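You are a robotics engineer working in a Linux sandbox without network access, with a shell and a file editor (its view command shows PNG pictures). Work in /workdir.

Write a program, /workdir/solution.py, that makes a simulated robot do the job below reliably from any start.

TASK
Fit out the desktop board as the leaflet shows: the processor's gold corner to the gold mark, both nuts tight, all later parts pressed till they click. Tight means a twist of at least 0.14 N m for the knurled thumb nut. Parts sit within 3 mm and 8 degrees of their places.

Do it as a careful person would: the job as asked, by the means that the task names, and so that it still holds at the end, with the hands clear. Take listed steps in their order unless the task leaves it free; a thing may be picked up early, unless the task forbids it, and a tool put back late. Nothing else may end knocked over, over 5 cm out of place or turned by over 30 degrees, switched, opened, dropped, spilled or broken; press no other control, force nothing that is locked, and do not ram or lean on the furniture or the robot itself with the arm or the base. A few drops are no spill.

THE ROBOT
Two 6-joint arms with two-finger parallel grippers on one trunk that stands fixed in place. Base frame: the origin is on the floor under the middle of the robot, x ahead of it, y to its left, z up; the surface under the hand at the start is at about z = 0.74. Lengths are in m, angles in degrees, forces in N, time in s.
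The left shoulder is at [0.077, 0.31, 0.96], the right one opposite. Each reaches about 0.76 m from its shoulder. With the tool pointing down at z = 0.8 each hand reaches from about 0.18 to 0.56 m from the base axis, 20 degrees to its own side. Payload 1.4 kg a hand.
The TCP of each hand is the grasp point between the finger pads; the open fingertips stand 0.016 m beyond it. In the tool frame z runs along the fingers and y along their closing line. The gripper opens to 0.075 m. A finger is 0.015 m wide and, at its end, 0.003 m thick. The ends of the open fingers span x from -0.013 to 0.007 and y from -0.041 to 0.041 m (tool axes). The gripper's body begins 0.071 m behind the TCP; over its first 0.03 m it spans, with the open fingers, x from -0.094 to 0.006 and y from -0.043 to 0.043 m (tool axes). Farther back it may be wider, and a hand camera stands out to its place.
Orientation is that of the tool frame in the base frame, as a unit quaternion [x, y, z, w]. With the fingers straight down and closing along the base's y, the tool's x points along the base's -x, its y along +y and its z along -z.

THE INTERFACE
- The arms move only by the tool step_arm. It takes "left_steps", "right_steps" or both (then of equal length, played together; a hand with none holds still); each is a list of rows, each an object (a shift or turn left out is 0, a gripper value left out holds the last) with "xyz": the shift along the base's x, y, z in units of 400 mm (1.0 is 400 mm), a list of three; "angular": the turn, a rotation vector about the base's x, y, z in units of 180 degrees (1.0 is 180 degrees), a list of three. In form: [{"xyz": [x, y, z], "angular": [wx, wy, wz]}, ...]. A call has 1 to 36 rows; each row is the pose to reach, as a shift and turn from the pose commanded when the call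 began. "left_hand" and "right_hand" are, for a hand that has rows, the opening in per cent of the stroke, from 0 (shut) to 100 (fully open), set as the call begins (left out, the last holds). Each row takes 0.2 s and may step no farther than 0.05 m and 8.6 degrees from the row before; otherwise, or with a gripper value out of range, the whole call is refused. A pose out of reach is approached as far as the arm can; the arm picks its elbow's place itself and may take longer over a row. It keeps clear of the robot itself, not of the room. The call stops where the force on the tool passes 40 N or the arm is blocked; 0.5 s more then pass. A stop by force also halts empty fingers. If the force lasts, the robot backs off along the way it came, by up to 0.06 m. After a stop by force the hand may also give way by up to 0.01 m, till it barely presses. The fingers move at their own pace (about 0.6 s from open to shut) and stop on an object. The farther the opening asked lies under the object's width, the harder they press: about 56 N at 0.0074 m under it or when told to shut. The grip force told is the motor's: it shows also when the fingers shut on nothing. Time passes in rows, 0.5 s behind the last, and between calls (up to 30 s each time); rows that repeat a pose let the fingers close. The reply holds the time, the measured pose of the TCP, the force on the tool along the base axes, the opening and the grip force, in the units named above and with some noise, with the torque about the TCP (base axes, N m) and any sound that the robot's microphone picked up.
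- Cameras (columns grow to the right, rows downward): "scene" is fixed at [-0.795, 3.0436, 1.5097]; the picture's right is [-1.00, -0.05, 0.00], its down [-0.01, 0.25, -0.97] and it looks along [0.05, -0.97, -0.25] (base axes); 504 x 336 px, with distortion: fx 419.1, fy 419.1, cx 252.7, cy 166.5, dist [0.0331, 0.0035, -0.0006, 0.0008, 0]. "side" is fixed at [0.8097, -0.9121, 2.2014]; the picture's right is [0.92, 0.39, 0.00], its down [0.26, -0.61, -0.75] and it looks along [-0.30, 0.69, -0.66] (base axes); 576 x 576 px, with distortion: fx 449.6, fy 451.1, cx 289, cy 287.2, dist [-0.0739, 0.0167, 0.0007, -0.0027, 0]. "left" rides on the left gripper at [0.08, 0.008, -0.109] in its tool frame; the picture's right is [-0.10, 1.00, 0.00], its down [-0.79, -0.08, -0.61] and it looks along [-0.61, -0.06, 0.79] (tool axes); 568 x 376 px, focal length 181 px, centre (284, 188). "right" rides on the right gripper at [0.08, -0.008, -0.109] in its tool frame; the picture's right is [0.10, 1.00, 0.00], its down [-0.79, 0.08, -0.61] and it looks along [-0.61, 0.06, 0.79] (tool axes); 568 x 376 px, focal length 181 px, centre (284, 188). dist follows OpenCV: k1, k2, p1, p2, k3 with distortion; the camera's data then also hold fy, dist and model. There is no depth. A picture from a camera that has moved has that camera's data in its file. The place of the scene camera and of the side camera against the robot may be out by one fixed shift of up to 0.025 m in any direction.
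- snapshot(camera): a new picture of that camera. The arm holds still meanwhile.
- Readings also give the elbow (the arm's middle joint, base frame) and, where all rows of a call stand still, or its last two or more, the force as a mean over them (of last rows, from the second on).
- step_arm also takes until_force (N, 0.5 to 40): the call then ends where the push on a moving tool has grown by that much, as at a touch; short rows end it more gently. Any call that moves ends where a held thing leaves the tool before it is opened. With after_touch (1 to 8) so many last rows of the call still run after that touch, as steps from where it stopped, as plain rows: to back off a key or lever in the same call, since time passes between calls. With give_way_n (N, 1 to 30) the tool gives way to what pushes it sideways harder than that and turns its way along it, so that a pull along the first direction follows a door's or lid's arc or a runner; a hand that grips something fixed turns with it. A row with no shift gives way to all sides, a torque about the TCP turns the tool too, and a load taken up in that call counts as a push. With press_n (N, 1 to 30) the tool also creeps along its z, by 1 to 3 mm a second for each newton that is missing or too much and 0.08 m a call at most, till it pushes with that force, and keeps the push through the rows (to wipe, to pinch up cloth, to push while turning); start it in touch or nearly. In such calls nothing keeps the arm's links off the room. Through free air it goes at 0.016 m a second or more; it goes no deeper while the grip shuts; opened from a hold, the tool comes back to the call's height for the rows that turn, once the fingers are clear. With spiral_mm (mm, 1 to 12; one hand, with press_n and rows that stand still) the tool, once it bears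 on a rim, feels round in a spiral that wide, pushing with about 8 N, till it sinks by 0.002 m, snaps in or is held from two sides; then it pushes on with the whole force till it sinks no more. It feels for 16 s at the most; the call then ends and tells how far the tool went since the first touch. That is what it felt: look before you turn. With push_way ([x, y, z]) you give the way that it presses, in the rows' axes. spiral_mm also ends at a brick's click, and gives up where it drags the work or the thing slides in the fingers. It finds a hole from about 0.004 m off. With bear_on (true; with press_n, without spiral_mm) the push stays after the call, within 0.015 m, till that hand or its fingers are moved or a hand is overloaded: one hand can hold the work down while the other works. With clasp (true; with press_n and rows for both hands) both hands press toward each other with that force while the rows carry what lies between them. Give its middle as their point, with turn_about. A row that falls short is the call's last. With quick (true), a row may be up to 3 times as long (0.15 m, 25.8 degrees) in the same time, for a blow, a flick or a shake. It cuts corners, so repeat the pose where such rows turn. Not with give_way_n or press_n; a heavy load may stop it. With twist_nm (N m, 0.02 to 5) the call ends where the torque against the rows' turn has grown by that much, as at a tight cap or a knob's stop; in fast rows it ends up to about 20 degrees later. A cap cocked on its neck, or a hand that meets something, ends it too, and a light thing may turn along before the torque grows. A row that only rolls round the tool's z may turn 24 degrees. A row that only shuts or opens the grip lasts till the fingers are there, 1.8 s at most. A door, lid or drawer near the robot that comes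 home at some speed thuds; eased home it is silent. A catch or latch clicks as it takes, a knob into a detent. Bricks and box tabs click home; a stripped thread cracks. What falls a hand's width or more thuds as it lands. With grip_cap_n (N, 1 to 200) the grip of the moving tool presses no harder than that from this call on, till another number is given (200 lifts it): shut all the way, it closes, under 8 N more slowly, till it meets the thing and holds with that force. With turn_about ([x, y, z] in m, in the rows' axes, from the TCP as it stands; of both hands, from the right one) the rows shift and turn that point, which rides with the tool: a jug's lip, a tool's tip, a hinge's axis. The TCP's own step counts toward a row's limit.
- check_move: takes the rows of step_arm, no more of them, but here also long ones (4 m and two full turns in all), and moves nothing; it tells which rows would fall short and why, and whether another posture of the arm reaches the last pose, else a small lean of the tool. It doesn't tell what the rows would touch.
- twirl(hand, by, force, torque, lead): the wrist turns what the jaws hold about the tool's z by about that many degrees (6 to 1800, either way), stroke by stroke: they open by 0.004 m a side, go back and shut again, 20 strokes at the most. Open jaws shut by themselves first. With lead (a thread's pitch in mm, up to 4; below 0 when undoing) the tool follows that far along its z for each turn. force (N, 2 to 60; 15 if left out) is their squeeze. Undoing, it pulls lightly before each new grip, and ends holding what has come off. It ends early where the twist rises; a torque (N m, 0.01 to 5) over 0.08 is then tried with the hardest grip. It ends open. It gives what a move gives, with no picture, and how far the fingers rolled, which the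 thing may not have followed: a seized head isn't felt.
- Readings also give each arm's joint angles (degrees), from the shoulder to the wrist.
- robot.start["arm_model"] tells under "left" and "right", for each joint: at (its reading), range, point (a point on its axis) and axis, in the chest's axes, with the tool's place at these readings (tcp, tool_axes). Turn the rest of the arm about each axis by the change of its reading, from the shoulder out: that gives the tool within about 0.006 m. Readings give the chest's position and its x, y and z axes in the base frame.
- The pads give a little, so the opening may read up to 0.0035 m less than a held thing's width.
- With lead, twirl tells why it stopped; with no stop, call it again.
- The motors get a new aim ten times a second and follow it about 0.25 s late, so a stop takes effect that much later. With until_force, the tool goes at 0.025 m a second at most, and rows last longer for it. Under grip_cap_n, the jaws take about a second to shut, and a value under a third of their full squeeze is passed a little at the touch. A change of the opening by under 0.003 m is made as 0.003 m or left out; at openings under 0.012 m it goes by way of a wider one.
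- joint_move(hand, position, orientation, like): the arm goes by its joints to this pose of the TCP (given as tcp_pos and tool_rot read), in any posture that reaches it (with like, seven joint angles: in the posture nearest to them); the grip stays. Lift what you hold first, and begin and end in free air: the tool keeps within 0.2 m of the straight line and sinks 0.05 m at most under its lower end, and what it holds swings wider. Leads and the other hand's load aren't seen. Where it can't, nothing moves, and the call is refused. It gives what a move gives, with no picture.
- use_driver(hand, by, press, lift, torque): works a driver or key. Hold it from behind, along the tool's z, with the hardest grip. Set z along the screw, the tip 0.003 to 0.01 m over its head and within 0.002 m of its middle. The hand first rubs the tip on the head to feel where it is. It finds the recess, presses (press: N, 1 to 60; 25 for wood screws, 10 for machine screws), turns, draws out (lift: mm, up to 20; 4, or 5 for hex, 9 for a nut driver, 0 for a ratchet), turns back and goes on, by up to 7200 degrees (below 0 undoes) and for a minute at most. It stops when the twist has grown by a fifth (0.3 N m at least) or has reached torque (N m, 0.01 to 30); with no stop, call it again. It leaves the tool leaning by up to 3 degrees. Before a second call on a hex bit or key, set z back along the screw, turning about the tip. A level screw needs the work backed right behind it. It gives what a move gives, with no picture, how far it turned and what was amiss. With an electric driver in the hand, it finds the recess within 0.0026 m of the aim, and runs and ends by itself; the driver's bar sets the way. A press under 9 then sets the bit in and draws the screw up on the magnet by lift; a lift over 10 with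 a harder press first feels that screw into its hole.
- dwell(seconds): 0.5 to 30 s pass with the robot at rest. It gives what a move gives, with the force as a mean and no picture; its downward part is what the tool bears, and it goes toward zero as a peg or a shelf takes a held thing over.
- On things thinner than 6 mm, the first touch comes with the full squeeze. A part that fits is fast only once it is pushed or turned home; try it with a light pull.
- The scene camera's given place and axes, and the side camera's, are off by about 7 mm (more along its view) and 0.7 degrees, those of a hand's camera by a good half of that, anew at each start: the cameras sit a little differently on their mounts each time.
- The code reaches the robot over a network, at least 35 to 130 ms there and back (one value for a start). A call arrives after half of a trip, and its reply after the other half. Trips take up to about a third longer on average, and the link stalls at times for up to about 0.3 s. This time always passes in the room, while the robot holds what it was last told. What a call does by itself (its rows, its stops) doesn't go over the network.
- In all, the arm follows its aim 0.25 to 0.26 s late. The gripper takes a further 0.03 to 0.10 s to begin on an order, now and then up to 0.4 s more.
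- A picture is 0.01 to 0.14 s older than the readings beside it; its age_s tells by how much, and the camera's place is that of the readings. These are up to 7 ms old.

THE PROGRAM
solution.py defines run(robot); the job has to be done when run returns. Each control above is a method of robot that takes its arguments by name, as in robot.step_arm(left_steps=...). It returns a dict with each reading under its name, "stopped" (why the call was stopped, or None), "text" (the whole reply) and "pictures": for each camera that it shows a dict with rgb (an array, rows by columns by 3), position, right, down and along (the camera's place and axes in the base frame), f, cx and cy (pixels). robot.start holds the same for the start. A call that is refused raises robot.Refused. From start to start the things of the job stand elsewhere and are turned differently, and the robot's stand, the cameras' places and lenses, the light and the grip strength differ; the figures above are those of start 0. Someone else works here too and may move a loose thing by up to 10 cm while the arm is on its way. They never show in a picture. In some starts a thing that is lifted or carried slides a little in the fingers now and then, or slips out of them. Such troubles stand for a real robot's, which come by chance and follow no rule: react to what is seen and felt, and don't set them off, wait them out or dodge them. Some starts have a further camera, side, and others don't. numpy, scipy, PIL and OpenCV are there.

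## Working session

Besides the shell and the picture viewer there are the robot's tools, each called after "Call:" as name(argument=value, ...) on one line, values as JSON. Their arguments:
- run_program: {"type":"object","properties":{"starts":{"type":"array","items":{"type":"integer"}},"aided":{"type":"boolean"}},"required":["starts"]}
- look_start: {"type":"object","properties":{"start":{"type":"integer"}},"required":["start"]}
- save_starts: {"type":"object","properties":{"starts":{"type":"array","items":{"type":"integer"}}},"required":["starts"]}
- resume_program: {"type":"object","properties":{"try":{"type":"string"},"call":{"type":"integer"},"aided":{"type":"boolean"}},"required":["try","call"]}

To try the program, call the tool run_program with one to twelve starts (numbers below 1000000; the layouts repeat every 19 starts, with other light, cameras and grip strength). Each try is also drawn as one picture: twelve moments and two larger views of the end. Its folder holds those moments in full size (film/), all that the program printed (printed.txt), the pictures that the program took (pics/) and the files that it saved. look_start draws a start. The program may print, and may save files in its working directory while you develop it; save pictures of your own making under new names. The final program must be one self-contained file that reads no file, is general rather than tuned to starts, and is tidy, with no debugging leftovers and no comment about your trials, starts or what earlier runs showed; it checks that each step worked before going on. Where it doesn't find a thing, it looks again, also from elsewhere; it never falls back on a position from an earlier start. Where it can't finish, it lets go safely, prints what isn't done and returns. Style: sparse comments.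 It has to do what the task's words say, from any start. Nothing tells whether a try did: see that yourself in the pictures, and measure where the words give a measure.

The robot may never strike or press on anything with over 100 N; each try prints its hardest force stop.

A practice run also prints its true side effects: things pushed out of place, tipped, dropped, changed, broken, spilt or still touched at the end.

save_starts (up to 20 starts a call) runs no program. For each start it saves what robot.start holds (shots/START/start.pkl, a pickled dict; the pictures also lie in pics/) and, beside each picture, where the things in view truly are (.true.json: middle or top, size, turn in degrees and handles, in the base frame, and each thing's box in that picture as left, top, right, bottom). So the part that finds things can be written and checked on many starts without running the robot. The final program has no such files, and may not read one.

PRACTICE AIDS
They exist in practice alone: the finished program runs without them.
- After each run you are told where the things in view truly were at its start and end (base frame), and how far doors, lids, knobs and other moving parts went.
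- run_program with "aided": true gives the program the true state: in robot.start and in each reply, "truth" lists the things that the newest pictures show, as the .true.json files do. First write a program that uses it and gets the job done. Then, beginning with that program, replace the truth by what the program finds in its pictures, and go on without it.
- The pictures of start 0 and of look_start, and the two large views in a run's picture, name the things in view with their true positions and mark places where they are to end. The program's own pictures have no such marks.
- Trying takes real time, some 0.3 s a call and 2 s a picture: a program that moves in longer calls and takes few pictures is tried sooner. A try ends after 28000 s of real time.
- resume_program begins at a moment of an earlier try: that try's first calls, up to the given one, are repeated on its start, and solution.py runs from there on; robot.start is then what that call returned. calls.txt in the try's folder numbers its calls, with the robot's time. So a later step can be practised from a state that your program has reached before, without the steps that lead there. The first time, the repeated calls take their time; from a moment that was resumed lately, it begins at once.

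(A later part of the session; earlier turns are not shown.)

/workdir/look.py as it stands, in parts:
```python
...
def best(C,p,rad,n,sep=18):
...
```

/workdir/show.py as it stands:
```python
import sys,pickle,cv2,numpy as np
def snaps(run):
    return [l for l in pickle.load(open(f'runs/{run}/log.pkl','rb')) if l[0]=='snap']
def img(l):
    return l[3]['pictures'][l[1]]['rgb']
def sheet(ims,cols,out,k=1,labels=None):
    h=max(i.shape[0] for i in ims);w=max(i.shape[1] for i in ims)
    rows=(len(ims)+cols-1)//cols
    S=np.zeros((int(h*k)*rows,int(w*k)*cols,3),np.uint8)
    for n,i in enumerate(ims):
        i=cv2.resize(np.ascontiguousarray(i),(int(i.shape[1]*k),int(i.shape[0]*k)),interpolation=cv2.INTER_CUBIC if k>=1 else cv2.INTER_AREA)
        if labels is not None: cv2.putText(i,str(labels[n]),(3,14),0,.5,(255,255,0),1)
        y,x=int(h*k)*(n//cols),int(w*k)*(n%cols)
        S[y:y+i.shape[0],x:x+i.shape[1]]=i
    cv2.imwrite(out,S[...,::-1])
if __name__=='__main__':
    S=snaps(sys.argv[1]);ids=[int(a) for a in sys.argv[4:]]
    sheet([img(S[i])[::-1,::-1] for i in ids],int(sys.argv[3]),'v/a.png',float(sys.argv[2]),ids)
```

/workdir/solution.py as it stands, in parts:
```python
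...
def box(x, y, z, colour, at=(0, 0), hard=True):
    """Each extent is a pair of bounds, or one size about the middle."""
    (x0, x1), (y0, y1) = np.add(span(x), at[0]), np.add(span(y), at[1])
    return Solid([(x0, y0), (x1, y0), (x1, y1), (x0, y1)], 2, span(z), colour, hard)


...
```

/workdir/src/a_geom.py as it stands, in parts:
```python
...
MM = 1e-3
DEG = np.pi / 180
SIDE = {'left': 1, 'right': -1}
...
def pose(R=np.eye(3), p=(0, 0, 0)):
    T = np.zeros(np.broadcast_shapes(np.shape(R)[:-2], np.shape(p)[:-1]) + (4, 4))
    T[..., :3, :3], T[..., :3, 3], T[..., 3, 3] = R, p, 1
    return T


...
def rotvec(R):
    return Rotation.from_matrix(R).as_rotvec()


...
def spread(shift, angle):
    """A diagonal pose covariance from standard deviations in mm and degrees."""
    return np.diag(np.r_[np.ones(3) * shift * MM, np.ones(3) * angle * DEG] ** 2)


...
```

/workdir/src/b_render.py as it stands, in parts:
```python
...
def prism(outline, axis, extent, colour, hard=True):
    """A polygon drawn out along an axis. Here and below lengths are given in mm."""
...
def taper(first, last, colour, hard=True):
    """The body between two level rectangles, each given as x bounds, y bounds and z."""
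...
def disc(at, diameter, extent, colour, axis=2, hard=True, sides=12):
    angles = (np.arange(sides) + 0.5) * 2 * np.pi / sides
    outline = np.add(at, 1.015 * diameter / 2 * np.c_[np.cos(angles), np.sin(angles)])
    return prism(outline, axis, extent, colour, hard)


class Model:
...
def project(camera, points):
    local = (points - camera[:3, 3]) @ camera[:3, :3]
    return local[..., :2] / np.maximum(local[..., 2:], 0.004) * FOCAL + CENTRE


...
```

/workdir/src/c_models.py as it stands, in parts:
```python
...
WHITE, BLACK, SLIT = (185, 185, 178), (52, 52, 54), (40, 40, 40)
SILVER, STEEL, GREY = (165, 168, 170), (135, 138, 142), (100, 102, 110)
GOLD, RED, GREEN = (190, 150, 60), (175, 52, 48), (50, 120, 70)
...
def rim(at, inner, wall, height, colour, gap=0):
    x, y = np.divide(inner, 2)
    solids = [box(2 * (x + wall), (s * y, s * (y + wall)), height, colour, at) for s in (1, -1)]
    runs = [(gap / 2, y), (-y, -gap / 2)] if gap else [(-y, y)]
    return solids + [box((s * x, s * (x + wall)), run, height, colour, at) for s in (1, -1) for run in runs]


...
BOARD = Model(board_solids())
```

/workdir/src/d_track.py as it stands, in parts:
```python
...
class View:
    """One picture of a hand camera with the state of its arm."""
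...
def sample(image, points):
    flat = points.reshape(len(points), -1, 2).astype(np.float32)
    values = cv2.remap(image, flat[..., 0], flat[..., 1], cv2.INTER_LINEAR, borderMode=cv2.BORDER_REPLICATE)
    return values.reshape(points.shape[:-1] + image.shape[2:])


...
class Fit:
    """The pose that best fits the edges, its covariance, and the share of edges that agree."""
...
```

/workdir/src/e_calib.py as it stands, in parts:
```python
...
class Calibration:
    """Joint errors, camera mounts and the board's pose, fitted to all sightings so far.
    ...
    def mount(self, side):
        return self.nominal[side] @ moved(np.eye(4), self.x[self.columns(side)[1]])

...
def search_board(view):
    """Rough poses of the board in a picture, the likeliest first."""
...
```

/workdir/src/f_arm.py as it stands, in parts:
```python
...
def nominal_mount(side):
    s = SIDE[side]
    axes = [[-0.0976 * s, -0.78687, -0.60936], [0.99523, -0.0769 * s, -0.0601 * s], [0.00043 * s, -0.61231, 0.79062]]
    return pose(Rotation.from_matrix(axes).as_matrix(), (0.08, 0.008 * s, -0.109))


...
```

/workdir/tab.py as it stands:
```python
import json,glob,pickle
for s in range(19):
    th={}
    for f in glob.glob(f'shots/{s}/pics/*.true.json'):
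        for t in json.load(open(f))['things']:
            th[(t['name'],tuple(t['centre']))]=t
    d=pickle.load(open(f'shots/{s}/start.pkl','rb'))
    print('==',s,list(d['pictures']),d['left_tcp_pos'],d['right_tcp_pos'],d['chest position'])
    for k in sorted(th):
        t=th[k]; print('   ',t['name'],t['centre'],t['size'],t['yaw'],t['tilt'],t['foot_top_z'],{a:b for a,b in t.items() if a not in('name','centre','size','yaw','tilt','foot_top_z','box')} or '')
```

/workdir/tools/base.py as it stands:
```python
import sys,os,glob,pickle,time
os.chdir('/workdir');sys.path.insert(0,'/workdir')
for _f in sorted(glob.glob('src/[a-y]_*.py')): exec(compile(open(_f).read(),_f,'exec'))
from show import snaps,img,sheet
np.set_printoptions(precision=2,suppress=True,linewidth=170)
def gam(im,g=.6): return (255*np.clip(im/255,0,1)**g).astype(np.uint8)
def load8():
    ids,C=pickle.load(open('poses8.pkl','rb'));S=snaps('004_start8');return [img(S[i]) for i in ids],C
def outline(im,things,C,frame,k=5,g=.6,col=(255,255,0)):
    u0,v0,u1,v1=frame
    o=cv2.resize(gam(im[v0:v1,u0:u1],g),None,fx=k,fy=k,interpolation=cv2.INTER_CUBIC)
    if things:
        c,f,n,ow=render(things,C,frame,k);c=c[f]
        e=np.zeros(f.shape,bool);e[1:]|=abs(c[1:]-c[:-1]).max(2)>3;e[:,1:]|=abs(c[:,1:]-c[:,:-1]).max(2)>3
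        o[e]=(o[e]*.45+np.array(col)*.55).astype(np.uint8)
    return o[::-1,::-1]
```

View /workdir/v/a.png

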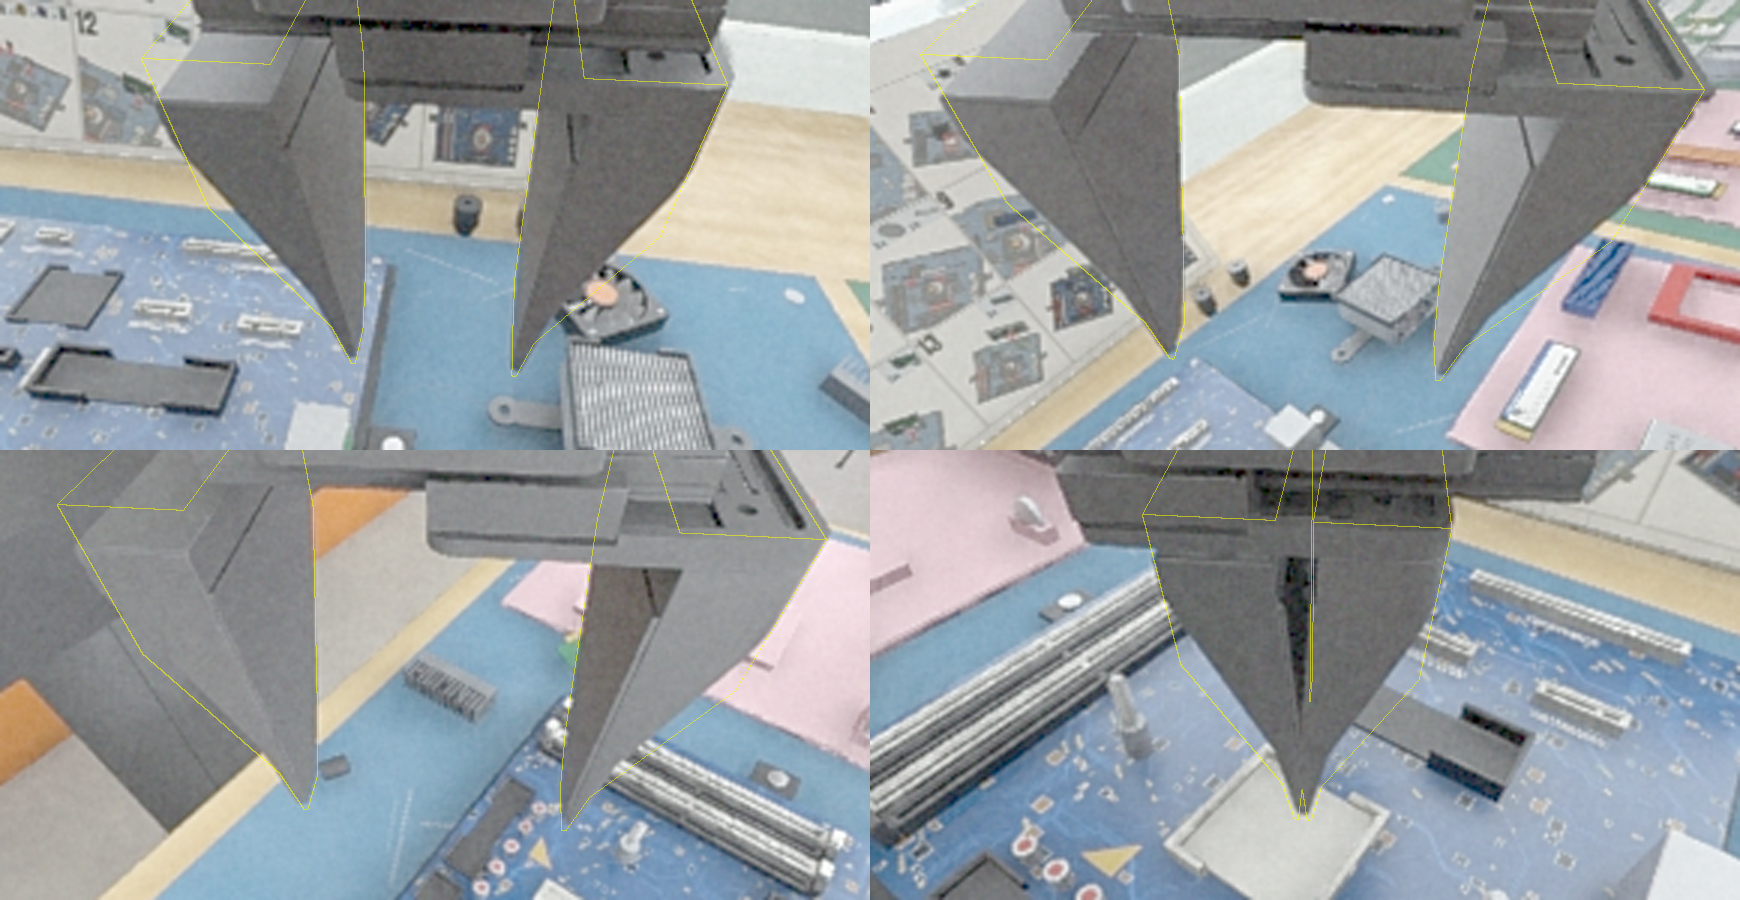

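```bash
cd /workdir && cat > t21.py <<'E'
exec(open('tools/base.py').read())
V,M,LOG,c=pickle.load(open('runs/007_start8/log.pkl','rb'))
cal=Calibration({s:nominal_mount(s) for s in SIDE});cal.__dict__.update(c);mt=cal.mount('right');print(mt[:3,3]*1e3)
eye=mt[:3,3]*1e3
ys=np.arange(-90,90,.1)
# each row = a plane through the eye containing tool y; parametrised by z where it meets x=5
for z in [22,21,20,19,18,17,16,14,12,8,4,0,-4,-8,-14,-20,-26,-32,-38,-44,-48,-52]:
    P=np.c_[np.full_like(ys,5),ys,np.full_like(ys,z)]*MM;uv=project(mt,P);res={}
    for d in V[:28]:
        g=sample(d['pixels'].astype(np.float32),uv).max(1);h=d['opening']*500
        for s in(1,-1):
            c0=s*(h+max(.8,.18*(16-z)));i0=np.searchsorted(ys,c0);w=np.arange(i0-12,i0+12);i0=w[g[w].argmin()];dark=g[i0]
            for dr,n in((s,'o'),(-s,'i')):
                seg=g[i0::dr][:500];j=np.argmax(seg>max(dark+35,105))
                if j==0 or j>480 : continue
                lo=seg[max(0,j-20):j].min();hi=seg[j:j+14].max();k=max(0,j-20)+np.argmax(seg[max(0,j-20):j+15]>(lo+hi)/2)
                res.setdefault((s,n),[]).append((h,s*ys[i0+dr*k]))
    line='z %3d '%z
    for k in((1,'o'),(-1,'o'),(1,'i'),(-1,'i')):
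        a=np.array(res.get(k,[]))
        if len(a)<8: line+='|   ---   ';continue
        A=np.c_[a[:,0],np.ones(len(a))];w=np.ones(len(a))
        for it in range(30):
            x=np.linalg.lstsq(A*w[:,None],a[:,1]*w,rcond=None)[0];r=a[:,1]-A@x;w=1/np.sqrt(.03+r*r*(1+r*r*(it>10)))
        t=1/x[0];p=eye+t*(np.array([5,k[0]*x[1],z])-eye)
        line+='| %s x%6.1f z%6.1f y%6.2f n%2d'%(k[1],p[0],p[2],p[1]*k[0],(abs(r)<.4).sum())
    print(line)
E
python3 t21.py
```

```text
[  83.66   -9.71 -113.53]
z  22 | o x  17.4 z   0.6 y  6.22 n 2| o x  11.6 z  10.6 y 13.22 n 3| i x -33.7 z  88.7 y -5.63 n 2| i x-179.9 z 340.6 y-28.43 n 3
z  21 | o x -15.7 z  56.3 y 26.95 n 2| o x  21.5 z  -7.2 y  8.41 n 3| i x  40.2 z -39.2 y-24.77 n 2| i x -44.9 z 106.4 y-11.33 n 2
z  20 | o x   7.5 z  15.8 y 11.15 n 2| o x  -2.4 z  32.5 y 16.44 n 3| i x  34.7 z -30.5 y-19.56 n 4| i x -28.7 z  77.2 y-13.43 n 2
z  19 | o x-180.4 z 331.4 y130.26 n 4| o x   2.2 z  23.8 y 14.30 n 3| i x  37.6 z -35.9 y-20.31 n 4| i x  14.5 z   2.9 y-13.82 n 2
z  18 | o x-107.8 z 206.7 y 83.97 n 2| o x  -7.9 z  39.6 y 19.59 n 2| i x  32.5 z -28.1 y-18.73 n 2| i x -50.2 z 110.3 y-11.43 n 3
z  17 | o x-125.8 z 234.0 y 88.83 n 2| o x  -3.2 z  30.7 y 17.44 n 2| i x  32.1 z -27.9 y-15.07 n 2| i x -76.0 z 151.4 y-13.78 n 2
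z  16 | o x  13.3 z   2.4 y  5.62 n 4| o x  15.4 z  -1.1 y  8.14 n 2| i x  10.0 z   7.8 y -7.70 n 3| i x -40.2 z  90.5 y-14.72 n 2
z  14 | o x   5.2 z  13.6 y  3.26 n21| o x   5.7 z  12.9 y  2.87 n23| i x   4.5 z  14.9 y  0.45 n21| i x   4.6 z  14.6 y  0.23 n23
z  12 | o x   5.4 z  11.4 y  3.52 n21| o x   5.5 z  11.2 y  3.17 n22| i x   2.5 z  16.0 y  0.74 n22| i x   4.8 z  12.3 y -0.12 n24
z   8 | o x   5.7 z   6.9 y  4.02 n18| o x   5.6 z   7.1 y  3.89 n21| i x  -0.2 z  16.1 y  0.69 n17| i x   1.2 z  13.8 y  0.06 n19
z   4 | o x   6.2 z   2.3 y  4.54 n19| o x   5.3 z   3.6 y  4.68 n25| i x  -3.3 z  16.3 y  0.61 n18| i x  -1.6 z  13.9 y  0.14 n14
z   0 | o x   5.6 z  -0.8 y  5.49 n19| o x   5.5 z  -0.7 y  5.27 n24| i x  -5.0 z  14.5 y  0.16 n18| i x  -5.1 z  14.5 y  0.17 n15
z  -4 | o x   5.8 z  -5.2 y  6.10 n22| o x   5.0 z  -4.0 y  6.09 n23| i x  -6.8 z  12.5 y  0.12 n15| i x  -6.0 z  11.4 y -0.12 n16
z  -8 | o x   5.7 z  -8.9 y  6.87 n20| o x   5.5 z  -8.7 y  6.71 n19| i x  -9.6 z  11.6 y  0.42 n19| i x  -9.6 z  11.6 y  0.20 n20
z -14 | o x   6.0 z -15.3 y  8.24 n21| o x   5.5 z -14.6 y  8.23 n21| i x -11.5 z   6.8 y  0.01 n19| i x -11.8 z   7.3 y  0.00 n18
z -20 | o x   5.7 z -20.9 y 10.81 n19| o x   5.3 z -20.4 y 10.75 n23| i x -15.3 z   4.1 y  0.22 n20| i x -15.5 z   4.4 y  0.01 n20
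z -26 | o x   5.7 z -26.8 y 13.39 n18| o x   5.6 z -26.7 y 13.18 n17| i x -18.3 z  -0.1 y  0.18 n19| i x -19.5 z   1.3 y  0.03 n20
z -32 | o x   5.8 z -32.8 y 15.89 n16| o x   5.5 z -32.5 y 15.71 n20| i x -22.2 z  -3.8 y  0.52 n16| i x -22.5 z  -3.5 y  0.26 n24
z -38 | o x   6.0 z -38.9 y 18.37 n17| o x   5.7 z -38.7 y 18.17 n24| i x -25.8 z  -8.5 y  0.60 n17| i x -25.9 z  -8.3 y  0.45 n21
z -44 | o x   6.1 z -44.9 y 20.75 n20| o x   5.4 z -44.4 y 20.75 n21| i x -29.6 z -13.4 y  0.90 n16| i x  -7.0 z -33.4 y -4.47 n 5
z -48 | o x   6.1 z -48.9 y 22.40 n16| o x   5.1 z -48.1 y 22.49 n18| i x -33.3 z -16.1 y  1.34 n12| i x -34.0 z -15.5 y  1.01 n19
z -52 | o x   6.2 z -53.0 y 23.94 n19| o x   4.7 z -51.7 y 23.74 n18| i x -37.1 z -19.0 y  1.78 n11| i x -36.3 z -19.7 y  1.07 n18
```

```bash
cd /workdir && cat >> src/c_models.py <<'E'
FINGER = ((15.5, -5, 0.1, 2.7), (-14, -31.8, 0.9, 7.8), (-54, -68, 2.6, 24.5), (-62, -75, 3, 25))


def fingers(opening):
    """Both fingers in the tool frame, from sections that give z, the back's x, and the inner and outer y."""
    sections = [[((back, 5.7), s * (opening / MM / 2 + np.array([inner, outer])), z) for z, back, inner, outer in FINGER]
                for s in (1, -1)]
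    return Model([taper(a, b, BLACK) for finger in sections for a, b in zip(finger, finger[1:])])
E
cat > t22.py <<'E'
exec(open('tools/base.py').read())
V,M,LOG,c=pickle.load(open('runs/007_start8/log.pkl','rb'))
cal=Calibration({s:nominal_mount(s) for s in SIDE});cal.__dict__.update(c);mt=cal.mount('right')
print(project(mt,np.array([[5.7,0,15.5],[5.7,0,20],[6.5,0,16]])*MM))
print(V[28]['pixels'][156:172,287:300].max(2))
o=[outline(V[i]['pixels'],[(fingers(V[i]['opening']),np.eye(4))],mt,(140,140,430,290),3,.45) for i in (3,9,14,28)]
sheet(o,2,'v/a.png')
E
python3 t22.py
```

```text
[[285.12 167.21]
 [285.05 164.43]
 [285.21 166.06]]
[[169 170 177 177 175 171 170 170 169 169 167 165 168]
 [175 169 170 174 175 175 173 169 170 174 174 167 169]
 [180 174 172 174 174 175 170 167 168 170 169 165 167]
 [173 175 173 174 177 177 170 166 170 165 166 166 167]
 [169 171 171 172 171 172 168 166 172 168 165 164 164]
 [172 173 172 175 174 172 169 167 168 169 169 168 166]
 [176 176 172 173 170 167 167 167 168 170 171 167 167]
 [174 172 167 169 168 168 169 167 167 172 169 167 164]
 [172 172 169 172 172 168 170 172 167 170 169 164 164]
 [168 169 169 171 170 169 166 166 165 167 168 164 162]
 [167 168 169 168 170 171 168 166 166 168 166 167 163]
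 [168 168 164 162 166 166 167 166 164 166 165 168 165]
 [154 176 164 160 161 164 166 166 163 164 163 165 163]
 [ 87 172 166 158 163 168 167 169 166 164 167 168 161]
 [ 52 126 166 161 165 166 166 167 165 165 164 162 158]
 [ 40  82 171 165 165 163 165 167 164 167 165 158 159]]
```

View /workdir/v/a.png

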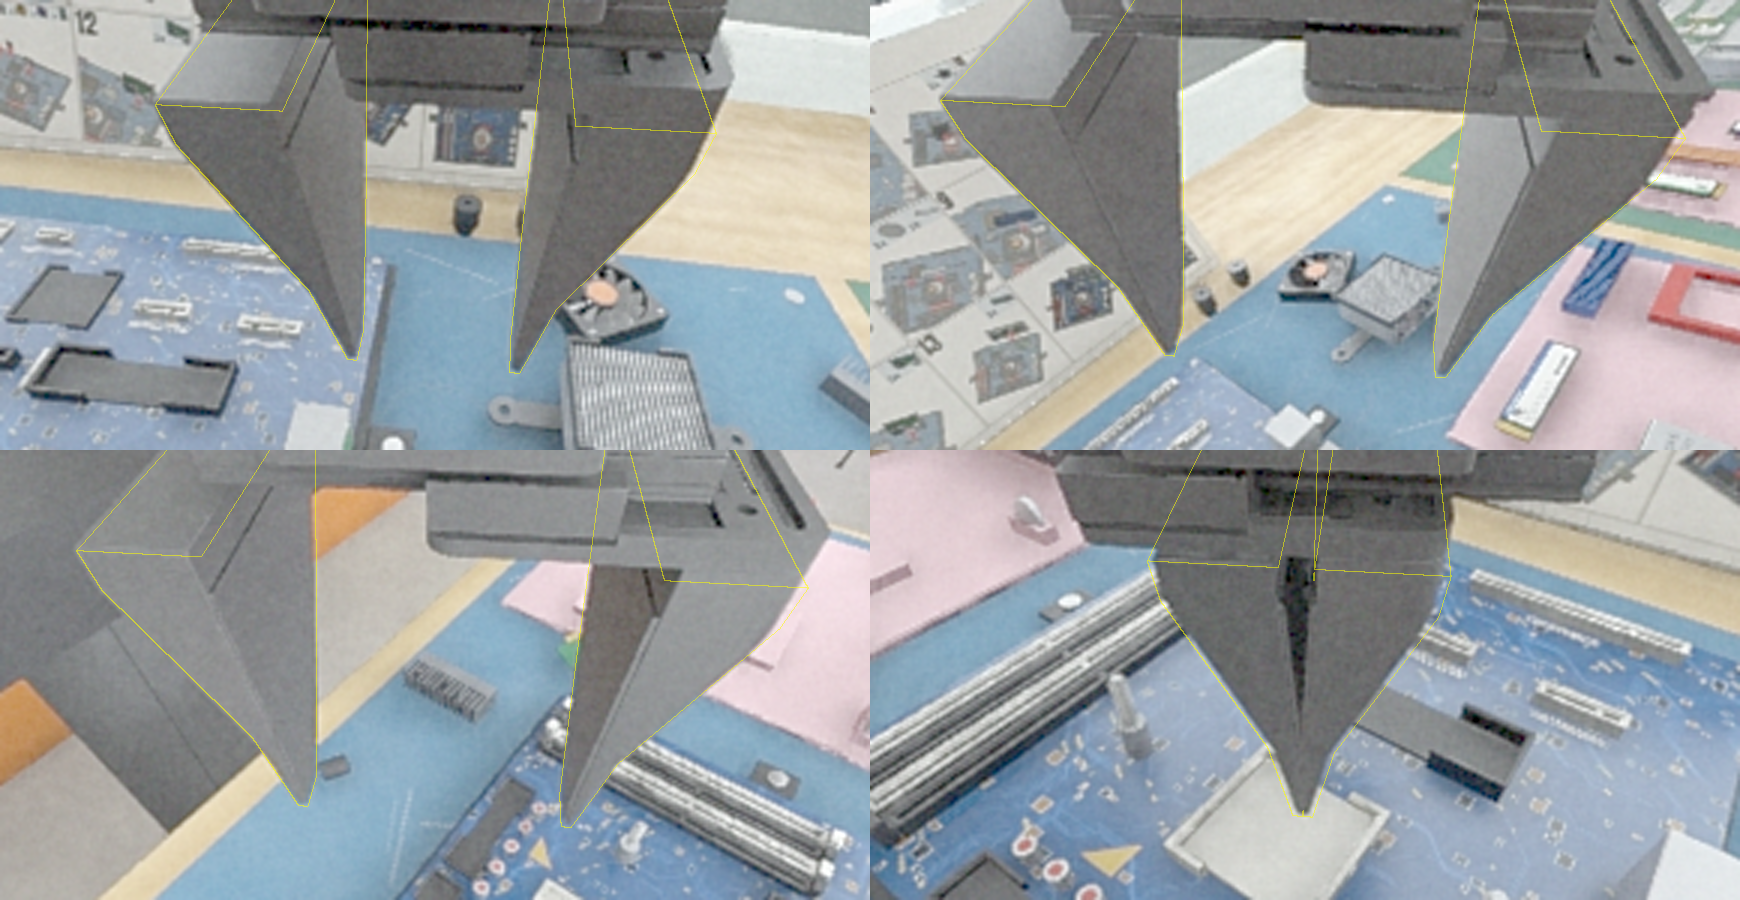

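```bash
cd /workdir && cat t15.py t14.py && python3 tab.py 2>/dev/null | grep -A18 '== 8 '
```

```text
exec(open('tools/mfit.py').read())
ims,C=load8()
GR=(40,90,55);SI=(150,153,155);GO=(190,150,60);RED=(170,50,45);K=(48,48,50);GY=(90,92,100)
def cpu(p): return [box(p['a'],p['a'],(0,p['s']),GR),box(p['b'],p['b'],(0,p['h']),SI),Solid([(-p['c'],p['c']),(-p['c']+p['d'],p['c']),(-p['c'],p['c']-p['d'])],2,(0,p['h']+.03),GO)]
def frame(p): return [box((s*p['ix']/2,s*p['a']/2),p['b'],(0,p['h']),RED) for s in(1,-1)]+[box(p['ix'],(s*p['iy']/2,s*p['b']/2),(0,p['h']),RED) for s in(1,-1)]
def drive(p): return [box(22,80,(0,p['s']),GR),box(p['gw'],(p['g'],40),(0,p['s']+.05),GO),box(p['w'],(p['l0'],p['l1']),(0,p['h']),(190,190,190)),box((p['b'],p['w']/2),(p['l0'],p['l1']),(0,p['h']+.03),(40,80,150))]
def dsink(p): return [box(22,80,(0,11),(30,55,110))]
def cooler(p):
    s=[box(p['ew'],116,(p['e0'],p['e1']),GY),box(p['f'],p['fy'],(p['f0'],p['f1']),SI),box(p['b'],p['b'],(0,p['f0']),(120,70,40))]
    for a in(1,-1):
        s+=[disc((0,a*p['L']),p['D'],(p['e0'],p['e1']),GY),disc((0,a*p['L']),p['d'],(p['e0'],p['e1']+.03),(30,60,90)),box(p['o'],(a*p['i']/2,a*p['o']/2),(p['r0'],p['r1']),np.add(GY,-9))]
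        s+=[box((b*p['i']/2,b*p['o']/2),(a*p['g']/2,a*p['o']/2),(p['r0'],p['r1']),np.add(GY,-9)) for b in(1,-1)]
    return s
def fan(p): return [box(p['a'],p['a'],(0,p['h']),K),disc((0,0),p['D'],(0,p['h']+.02),(30,30,30),sides=20),disc((0,0),p['d'],(0,p['H']),(200,110,50),sides=16)]+[disc((a*p['s'],b*p['s']),p['r'],(0,p['h']+.3),SI) for a in(1,-1) for b in(1,-1)]
def nut(p): return [disc((0,0),p['d'],(0,p['n']),K),disc((0,0),p['D'],(p['n'],p['h']),np.add(K,3),sides=16),disc((0,0),p['o'],(0,p['h']+.03),(10,10,10))]
def long_(p): return [box(14,56,(0,p['b']),GY)]+[box(14,p['t'],(0,24),GY,(0,(k/13-.5)*(56-p['t']))) for k in range(14)]
def buzz(p): return [disc((0,0),p['D'],(0,p['h']),K,sides=16),disc((0,0),p['d'],(0,p['h']+.1),SI)]
def mod(p,col): return [box(p['a'],p['b'],(p['t'],p['h']),col),box(p['tw'],p['tl'],(0,p['t']),GO)]
def yellow(p): return mod(p,(210,170,30))+[disc((0,0),p['d'],(p['t'],p['H']),K)]
def purple(p): return mod(p,(110,70,150))
def wire(p): return mod(p,SI)+[disc((0,a*p['s']),p['d'],(p['t'],p['H']),GO) for a in(1,-1)]
def square(p): return [box(36,36,(0,p['b']),np.multiply(GO,.4))]+[box(p['t'],p['t'],(0,15),GO,((i/6-.5)*(36-p['t']),(j/6-.5)*(36-p['t']))) for i in range(7) for j in range(7)]
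def cell(p): return [disc((0,10),p['D'],p['t'],SI,axis=0,sides=20),box(p['a'],p['b'],(-1,p['h']),(200,160,170)),box(60,60,(-3,p['f']),(201,160,170))]
def mem(p): return [box(p['L'],p['w'],(p['t'],p['h']),RED),box((p['b0'],p['b1']),p['w']+p['e'],(p['b2'],p['h']+p['e']/2),(200,200,200)),box((p['l0'],p['l1']),p['w']+.1,(p['l2'],p['l3']),(200,200,201)),box(p['a'],p['b'],(-1,p['f']),(200,160,170))]
def net(p): return [box(1.6,(p['y0'],p['y1']),(p['t'],p['h']),(50,120,70)),box(1.6,(-13,p['k']-1),(0,p['t']),GO),box(1.6,(p['k']+1,13),(0,p['t']),GO),box((p['b0'],p['b1']),(p['y0']-p['bt'],p['y0']),(p['b2'],p['b3']),SI)]
U=np.eye(3);L1=ry(90*DEG);L2=ry(-90*DEG)
jobs=dict(cpu=(cpu,U,(315.6,-264.4,749.3,4),dict(a=40,s=2,b=36,h=7,c=17,d=12)),frame=(frame,U,(331,-390.6,749.3,4),dict(a=74,b=58,ix=47,iy=47,h=8)),
drive=(drive,U,(395.6,-274.4,749.3,4),dict(s=2,gw=21,g=35,w=20,l0=-37,l1=33,h=4,b=5)),dsink=(dsink,U,(404,-383,749.3,4),{}),
cooler=(cooler,U,(519,-293,736.3,-3),dict(ew=13,e0=4,e1=6,f=58,fy=58,f0=8,f1=30,b=36,L=58,D=16,d=6,o=62,i=58.6,r0=28,r1=34,g=26)),
fan=(fan,U,(607,-297,736.3,27),dict(a=58,h=14,D=53,d=17,H=15,s=24,r=4)),nut=(nut,U,(672,-256,736.3,0),dict(d=14,n=6,D=20,h=24,o=5)),
long=(long_,L2,(326.7,64,743.3,88),dict(b=9,t=1.4)),buzz=(buzz,L1,(311,-39,742.3,140),dict(D=12,h=15,d=3)),
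yellow=(yellow,L1,(351,-194,743.3,147),dict(a=14,b=20,t=5,h=18,tw=1.6,tl=14,d=9,H=19.5)),
purple=(purple,L1,(713,275,740.3,48),dict(a=8,b=18,t=5,h=24,tw=1.6,tl=14)),
wire=(wire,L1,(425,358,740.8,70),dict(a=9,b=30,t=5,h=30,tw=1.6,tl=22,s=8,d=3,H=32)),
square=(square,U,(561,341,741.3,-1.5),dict(b=4,t=3)),cell=(cell,U,(542,161,742.3,-1.5),dict(D=20,t=3.2,a=8,b=25,h=7,f=-1)),
mem=(mem,U,(393,281,742.3,-1.5),dict(L=133,w=7,t=4,h=34,b0=38,b1=62,b2=29,e=.6,l0=-30,l1=20,l2=14,l3=26,a=150,b=21,f=4)),
net=(net,L2,(375,137,753,150),dict(y0=-30,y1=38,t=5,h=52,k=-6,b0=-15,b1=1,bt=1,b2=7,b3=54)))
def video(p): return [box(1.6,(p['y0'],p['y1']),(p['t'],p['h']),(25,30,28)),box((p['s0'],-.8),(p['s1'],p['s2']),(p['s3'],p['s4']),K),box((p['b0'],p['b1']),(p['by']-p['bt'],p['by']),(p['b2'],p['b3']),SI),
 box((p['g0'],p['g1']),(p['g2'],p['g3']),(p['s3']+1,p['s4']+.1),(60,170,80))]+[disc((p[k],p['fz']),p['D'],(p['s0']-.1,-2),(70,70,72),axis=0,sides=16) for k in('f1','f2')]+[disc((p[k],p['fz']),p['d'],(p['s0']-.3,-2),(60,150,80),axis=0) for k in('f1','f2')]
jobs['video']=(video,U,(603,242,742.3,-1.5),dict(y0=-72,y1=73,t=5,h=68,s0=-16,s1=-68,s2=72,s3=9,s4=65,b0=-16,b1=1,by=-72,bt=1.2,b2=6,b3=70,g0=-12,g1=-4,g2=-55,g3=60,f1=-32,f2=35,fz=37,D=50,d=14))
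for n,a in dict(buzz=(313,-30,742.3,-120),yellow=(354,-180,743.3,-150+0),purple=(714,277,742.3,50),wire=(427,358,741.8,103)).items(): jobs[n]=jobs[n][:2]+(a,)+jobs[n][3:]
out=[];R={}
for name in sys.argv[1:]:
    fn,R0,(x,y,z,w),p=jobs[name];p=dict(p,x=x,y=y,z=z,yaw=w);
    if name=='net': p.update(ta=0,tb=0)
    build=lambda p:[(Model(fn(p)),pose(rz(p['yaw']*DEG)@rx(p.get('ta',0)*DEG)@ry(p.get('tb',0)*DEG)@R0,np.array([p['x'],p['y'],p['z']])*MM))]
    th=build(p)[0];ids=pick(ims,C,apply(th[1],th[0].corners),7)
    views=[(ims[i],C[i]) for i in ids];print(name,end=' ')
    if name in('buzz','yellow','purple','wire'):
        m=apply(th[1],th[0].middle);best=[]
        c=dict(buzz=(.307,-.034),yellow=(.345,-.186),purple=(.722,.286),wire=(.430,.373))[name]
        fr=[window(v[1],apply(th[1],th[0].corners),14) for v in views]
        for w in range(0,360,12):
          for dx in(-3,0,3):
           for dy in(-3,0,3):
            q=dict(p,yaw=w);t=build(q)[0];m=apply(t[1],t[0].middle);q['x']+=(c[0]-m[0])*1e3+dx;q['y']+=(c[1]-m[1])*1e3+dy;t=build(q);e=0
            for v,f in list(zip(views,fr))[:4]:
                r=v[0][f[1]:f[3],f[0]:f[2]].astype(np.float32);e+=((synth(t,v[1],f,r,2)[0]-r)**2).mean()
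            best.append((e,q))
        p=min(best,key=lambda a:a[0])[1]
    p,fr=mfit(build,p,views,[k for k in p if k in('x','y','yaw','ta','tb')]+['z']*(name in('net','purple','wire')),Zm=3,margin=9,step=.6,prior=8,iters=12,verbose=False)
    p,fr=mfit(build,p,views,[k for k in p if k!='z' or name in('net','purple','wire')],Zm=4,margin=6,prior=1.5)
    out+=showfit(build(p),views,fr,3,280)
sheet(out,6,'v/a.png')
from look import *
S,C=load8()
P=dict(cpu=(.3156,-.2644,.753,.03),frame=(.331,-.3906,.753,.05),drive=(.3956,-.2744,.751,.05),dsink=(.406,-.383,.755,.05),cooler=(.523,-.293,.752,.075),fan=(.609,-.297,.744,.045),nut=(.672,-.256,.748,.022),
long=(.3267,.052,.743,.036),buzz=(.307,-.034,.742,.016),yellow=(.345,-.186,.743,.02),net=(.404,.136,.745,.05),wire=(.431,.375,.741,.028),purple=(.723,.286,.74,.02),square=(.564,.342,.749,.03),cell=(.542,.161,.752,.02),mem=(.398,.281,.76,.08),video=(.605,.24,.775,.09))
out=[]
for n in sys.argv[1:]:
    p=P[n];out+=crops(S,C,p[:3],(p[3],p[3]*.75),150/p[3],5,.55,sep=22)
sheet(out,5,'v/a.png')
== 8 ['scene', 'right', 'left', 'side'] [0.3114, 0.1216, 0.9939] [0.3151, -0.1044, 0.9727] [0.0, 0.0, 0.9601]
    cooler fan [0.623, -0.277, 0.747] [0.058, 0.058, 0.015] 28.0 0 [0.74, 0.755] 
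    desktop processor [0.324, -0.253, 0.756] [0.04, 0.04, 0.007] -84.0 0 [0.753, 0.76] 
    drive heat sink [0.42, -0.37, 0.758] [0.08, 0.022, 0.011] -84.0 0 [0.753, 0.764] 
    fast network card [0.401, 0.151, 0.748] [0.069, 0.016, 0.054] 60.0 91 [0.732, 0.764] 
    finned cooler [0.536, -0.275, 0.757] [0.132, 0.062, 0.034] -92.0 0 [0.74, 0.774] 
    knurled thumb nut [0.686, -0.194, 0.752] [0.02, 0.02, 0.024] 50.0 0 [0.74, 0.764] 
    knurled thumb nut [0.69, -0.238, 0.752] [0.02, 0.02, 0.024] -10.0 0 [0.74, 0.764] 
    long heat sink [0.326, 0.063, 0.747] [0.056, 0.014, 0.024] -1.0 90 [0.74, 0.754] 
    long heat sink [0.566, -0.425, 0.747] [0.056, 0.014, 0.024] 40.0 90 [0.74, 0.754] 
    red memory stick [0.388, 0.295, 0.763] [0.007, 0.133, 0.034] -90.0 0 [0.746, 0.78] 
    red memory stick [0.388, 0.341, 0.763] [0.007, 0.133, 0.034] -90.0 0 [0.746, 0.78] 
    socket frame [0.344, -0.379, 0.757] [0.058, 0.074, 0.008] -84.0 0 [0.753, 0.761] 
    square heat sink [0.556, 0.361, 0.752] [0.036, 0.036, 0.015] 0.0 0 [0.745, 0.76] 
    stick drive [0.405, -0.261, 0.755] [0.08, 0.022, 0.004] -84.0 0 [0.753, 0.757] 
    twin fan video card [0.601, 0.261, 0.781] [0.147, 0.017, 0.07] -90.0 0 [0.746, 0.816] 
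    wireless module [0.421, 0.391, 0.744] [0.03, 0.009, 0.032] -159.0 90 [0.74, 0.749] 
== 9 ['scene', 'right', 'left', 'side'] [0.2946, 0.4054, 0.9714] [0.3557, -0.2584, 0.972] [0.0002, -0.0002, 0.9598]
    cooler fan [0.787, -0.34, 0.747] [0.058, 0.058, 0.015] 28.0 0 [0.74, 0.755] 
```

```bash
cd /workdir && python3 - <<'E'
s=open('src/c_models.py').read()
i=s.index('FINGER = ')
parts='''def processor():
    return [box(40, 40, (0, 3), (40, 90, 55)), box(36.8, 36.8, (3, 7), (160, 163, 165)),
            prism([(-17, 17), (-5, 17), (-17, 5)], 2, (3, 7.03), GOLD, False)]


def socket_frame():
    return [box((s * 23.5, s * 37), 58, (0, 8), RED) for s in (1, -1)] + [
        box(47, (s * 23.5, s * 29), (0, 8), RED) for s in (1, -1)]


def cooler():
    solids = [box(12.7, 116, (4, 7), GREY), box(58, 58, (7.6, 30), STEEL), box(38, 38, (0, 7.6), (120, 70, 40))]
    for y in (-58, 58):
        solids += [disc((0, y), 16, (4, 7), GREY), disc((0, y), 5.6, (4, 7.03), (40, 60, 80), hard=False)]
    return solids + rim((0, 0), (58.4, 58.4), 1.8, (27, 33.5), (80, 82, 90), 30)


def nut():
    return [disc((0, 0), 13.5, (0, 6.8), BLACK), disc((0, 0), 19.6, (6.8, 24), BLACK, sides=16),
            disc((0, 0), 4.6, (0, 24.03), (15, 15, 15), hard=False)]


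def fan():
    return [box(58, 58, (0, 14.7), BLACK), disc((0, 0), 55, (0, 14.72), (38, 38, 38), 2, False, 20),
            disc((0, 0), 18, (0, 14.8), (200, 110, 50), 2, False, 16)] + [
        disc((x, y), 4, (0, 15), SILVER, 2, False, 8) for x in (-24.5, 24.5) for y in (-24.5, 24.5)]


def square_sink():
    places = np.linspace(-16.4, 16.4, 7)
    return [box(36, 36, (0, 4), np.multiply(GOLD, 0.5))] + [
        box(3.2, 3.2, (4, 15), np.multiply(GOLD, 0.8), (x, y)) for x in places for y in places]


def long_sink():
    return [box(14, 56, (0, 9.7), GREY)] + [box(14, 1.1, (9.7, 24), GREY, (0, y)) for y in np.linspace(-27.45, 27.45, 14)]


def cell():
    return [disc((0, 10), 20, 3.2, SILVER, axis=0, sides=20)]


def drive():
    return [box(22, 80, (0, 2), (40, 90, 55)), box(21, (35, 40), (0, 2.05), GOLD, hard=False),
            box(18.3, (-36.4, 32.2), (2, 3.5), (190, 190, 190)), box((5.4, 9.15), (-36.4, 32.2), (2, 3.53), (40, 80, 150), hard=False)]


def drive_sink():
    return [box(22, 80, (0, 11), (30, 55, 110))]


def memory():
    return [box(133, 7, (4.4, 34), RED), box((31, 62), 7.4, (29, 34.2), (200, 200, 200), hard=False),
            box((-66, 8), 2, (0, 4.4), GOLD), box((10, 66), 2, (0, 4.4), GOLD)]


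def module(width, length, top, tongue, colour):
    return [box(width, length, (5, top), colour), box(2.2, tongue, (0, 5), GOLD)]


def wireless():
    return module(9, 30, 32, 22, SILVER) + [disc((0, y), 4, (32, 35), GOLD, sides=8) for y in (-8, 8)]


def start_button():
    return module(12.5, 20, 20, 14, (210, 170, 30)) + [disc((0, 0), 11, (20, 22), BLACK)]


def security():
    return module(8, 18, 24, 14, (110, 70, 150))


def buzzer():
    return [disc((0, 0), 12, (0, 16), BLACK, sides=16), disc((0, 0), 2.5, (0, 16.1), SILVER, 2, False, 8)]


def network_card():
    return [box(2, (-38, 26), (5, 52), GREEN), box(2, (-13, -6), (0, 5), GOLD), box(2, (-4, 13), (0, 5), GOLD),
            box((-15, 1), (-40, -38), (7, 54), SILVER)]


def video_card():
    solids = [box(2, (-72, 73), (5, 68), (25, 30, 28)), box((-16, -1), (-68, 72), (9, 65), BLACK),
              box((-16, 1), (-73.2, -72), (6, 70), SILVER), box((-12, -4), (-55, 60), (10, 65.1), (60, 170, 80), hard=False)]
    return solids + [disc((y, 37), 14, (-16.3, -2), (60, 150, 80), 0, False) for y in (-32, 35)]


'''
open('src/c_models.py','w').write(s[:i]+parts+s[i:])
E
cat > t23.py <<'E'
exec(open('tools/base.py').read())
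import json
out={}
for n in range(19):
    th={}
    for f in glob.glob(f'shots/{n}/pics/*.true.json'):
        j=json.load(open(f));j=j if isinstance(j,list) else j.get('things',j)
        for t in j: th[(t['name'],tuple(t['centre']))]=t
    g=lambda nm:[t for (a,_),t in th.items() if a==nm]
    st=pickle.load(open(f'shots/{n}/start.pkl','rb'));best=None
    for side in SIDE:
        p=st['pictures'][side];v=View(side,p['rgb'],None,None,.075);v.camera=pose(np.array([p['right'],p['down'],p['along']]).T,p['position'])
        cv2.fillPoly(v.blocked,[np.array([[222,158],[346,158],[438,255],[410,375],[160,375],[132,255]])],1)
        for T in search_board(v)[:2]:
            f=Fit(BOARD,T,spread(20,3),[v],rounds=(3,2,2,1,1))
            if best is None or f.count>best[0].count: best=(f,side)
    f=best[0];c=lambda nm:np.array(g(nm)[0]['centre'][:2]) if g(nm) else np.full(2,np.nan)
    pr=(c('desktop processor')+c('drive heat sink'))/2
    print(n,'board',f.T[:3,3].round(3).tolist(),'%.1f'%(rotvec(f.T[:3,:3])[2]/DEG),'sh %.2f'%f.share,'padR',pr.round(3).tolist(),g('socket frame')[0]['yaw'],'video',c('twin fan video card').tolist(),[t['yaw'] for t in g('twin fan video card')],[a for a,_ in th if 'board' in a])
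E
python3 t23.py
```

```text
0 board [0.586, 0.04, 0.767] 0.2 sh 0.83 padR [0.45, -0.252] -89.0 video [0.647, 0.318] [-91.0] []
1 board [0.539, -0.077, 0.725] -1.3 sh 0.92 padR [0.442, -0.347] -93.0 video [0.635, 0.201] [-93.0] []
2 board [0.5, -0.165, 0.776] -7.8 sh 0.26 padR [0.45, -0.304] -87.0 video [0.611, 0.271] [-89.0] []
3 board [0.485, -0.194, 0.782] -12.3 sh 0.25 padR [0.38, -0.372] -89.0 video [0.597, 0.219] [-91.0] []
4 board [0.497, -0.023, 0.742] 1.0 sh 0.91 padR [0.369, -0.331] -91.0 video [0.601, 0.261] [-90.0] []
5 board [0.575, -0.177, 0.783] -14.6 sh 0.29 padR [0.446, -0.39] -103.0 video [0.643, 0.197] [-95.0] []
6 board [0.507, -0.073, 0.753] 0.1 sh 0.90 padR [0.386, -0.356] -90.0 video [0.601, 0.211] [-90.0] []
7 board [0.545, 0.135, 0.782] -8.7 sh 0.28 padR [0.385, -0.422] -92.0 video [0.598, 0.175] [-88.0] []
8 board [0.491, -0.029, 0.737] -3.5 sh 0.93 padR [0.372, -0.312] -84.0 video [0.601, 0.261] [-90.0] []
9 board [0.528, -0.07, 0.758] -0.8 sh 0.92 padR [0.386, -0.356] -90.0 video [0.619, 0.21] [-90.0] []
10 board [0.511, -0.082, 0.75] -1.2 sh 0.92 padR [0.372, -0.358] -85.0 video [0.6, 0.212] [-90.0] []
11 board [0.571, -0.036, 0.745] 2.3 sh 0.78 padR [0.481, -0.326] -95.0 video [0.701, 0.261] [-90.0] []
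12 board [0.45, -0.11, 0.818] -15.0 sh 0.22 padR [0.386, -0.306] -90.0 video [0.601, 0.261] [-90.0] []
13 board [0.556, -0.062, 0.79] 2.6 sh 0.91 padR [0.414, -0.378] -89.0 video [0.651, 0.211] [-90.0] []
14 board [0.521, -0.052, 0.776] 1.3 sh 0.89 padR [0.388, -0.376] -92.0 video [0.623, 0.223] [-89.0] []
15 board [0.579, -0.09, 0.743] -2.7 sh 0.96 padR [0.438, -0.406] -91.0 video [0.65, 0.212] [-90.0] []
16 board [0.581, 0.015, 0.777] -2.1 sh 0.91 padR [0.408, -0.28] -89.0 video [0.636, 0.312] [-86.0] []
17 board [0.575, -0.114, 0.766] 0.6 sh 0.86 padR [0.442, -0.432] -91.0 video [0.654, 0.161] [-87.0] []
18 board [0.567, -0.083, 0.753] -1.8 sh 0.94 padR [0.424, -0.378] -89.0 video [0.651, 0.211] [-90.0] []
```

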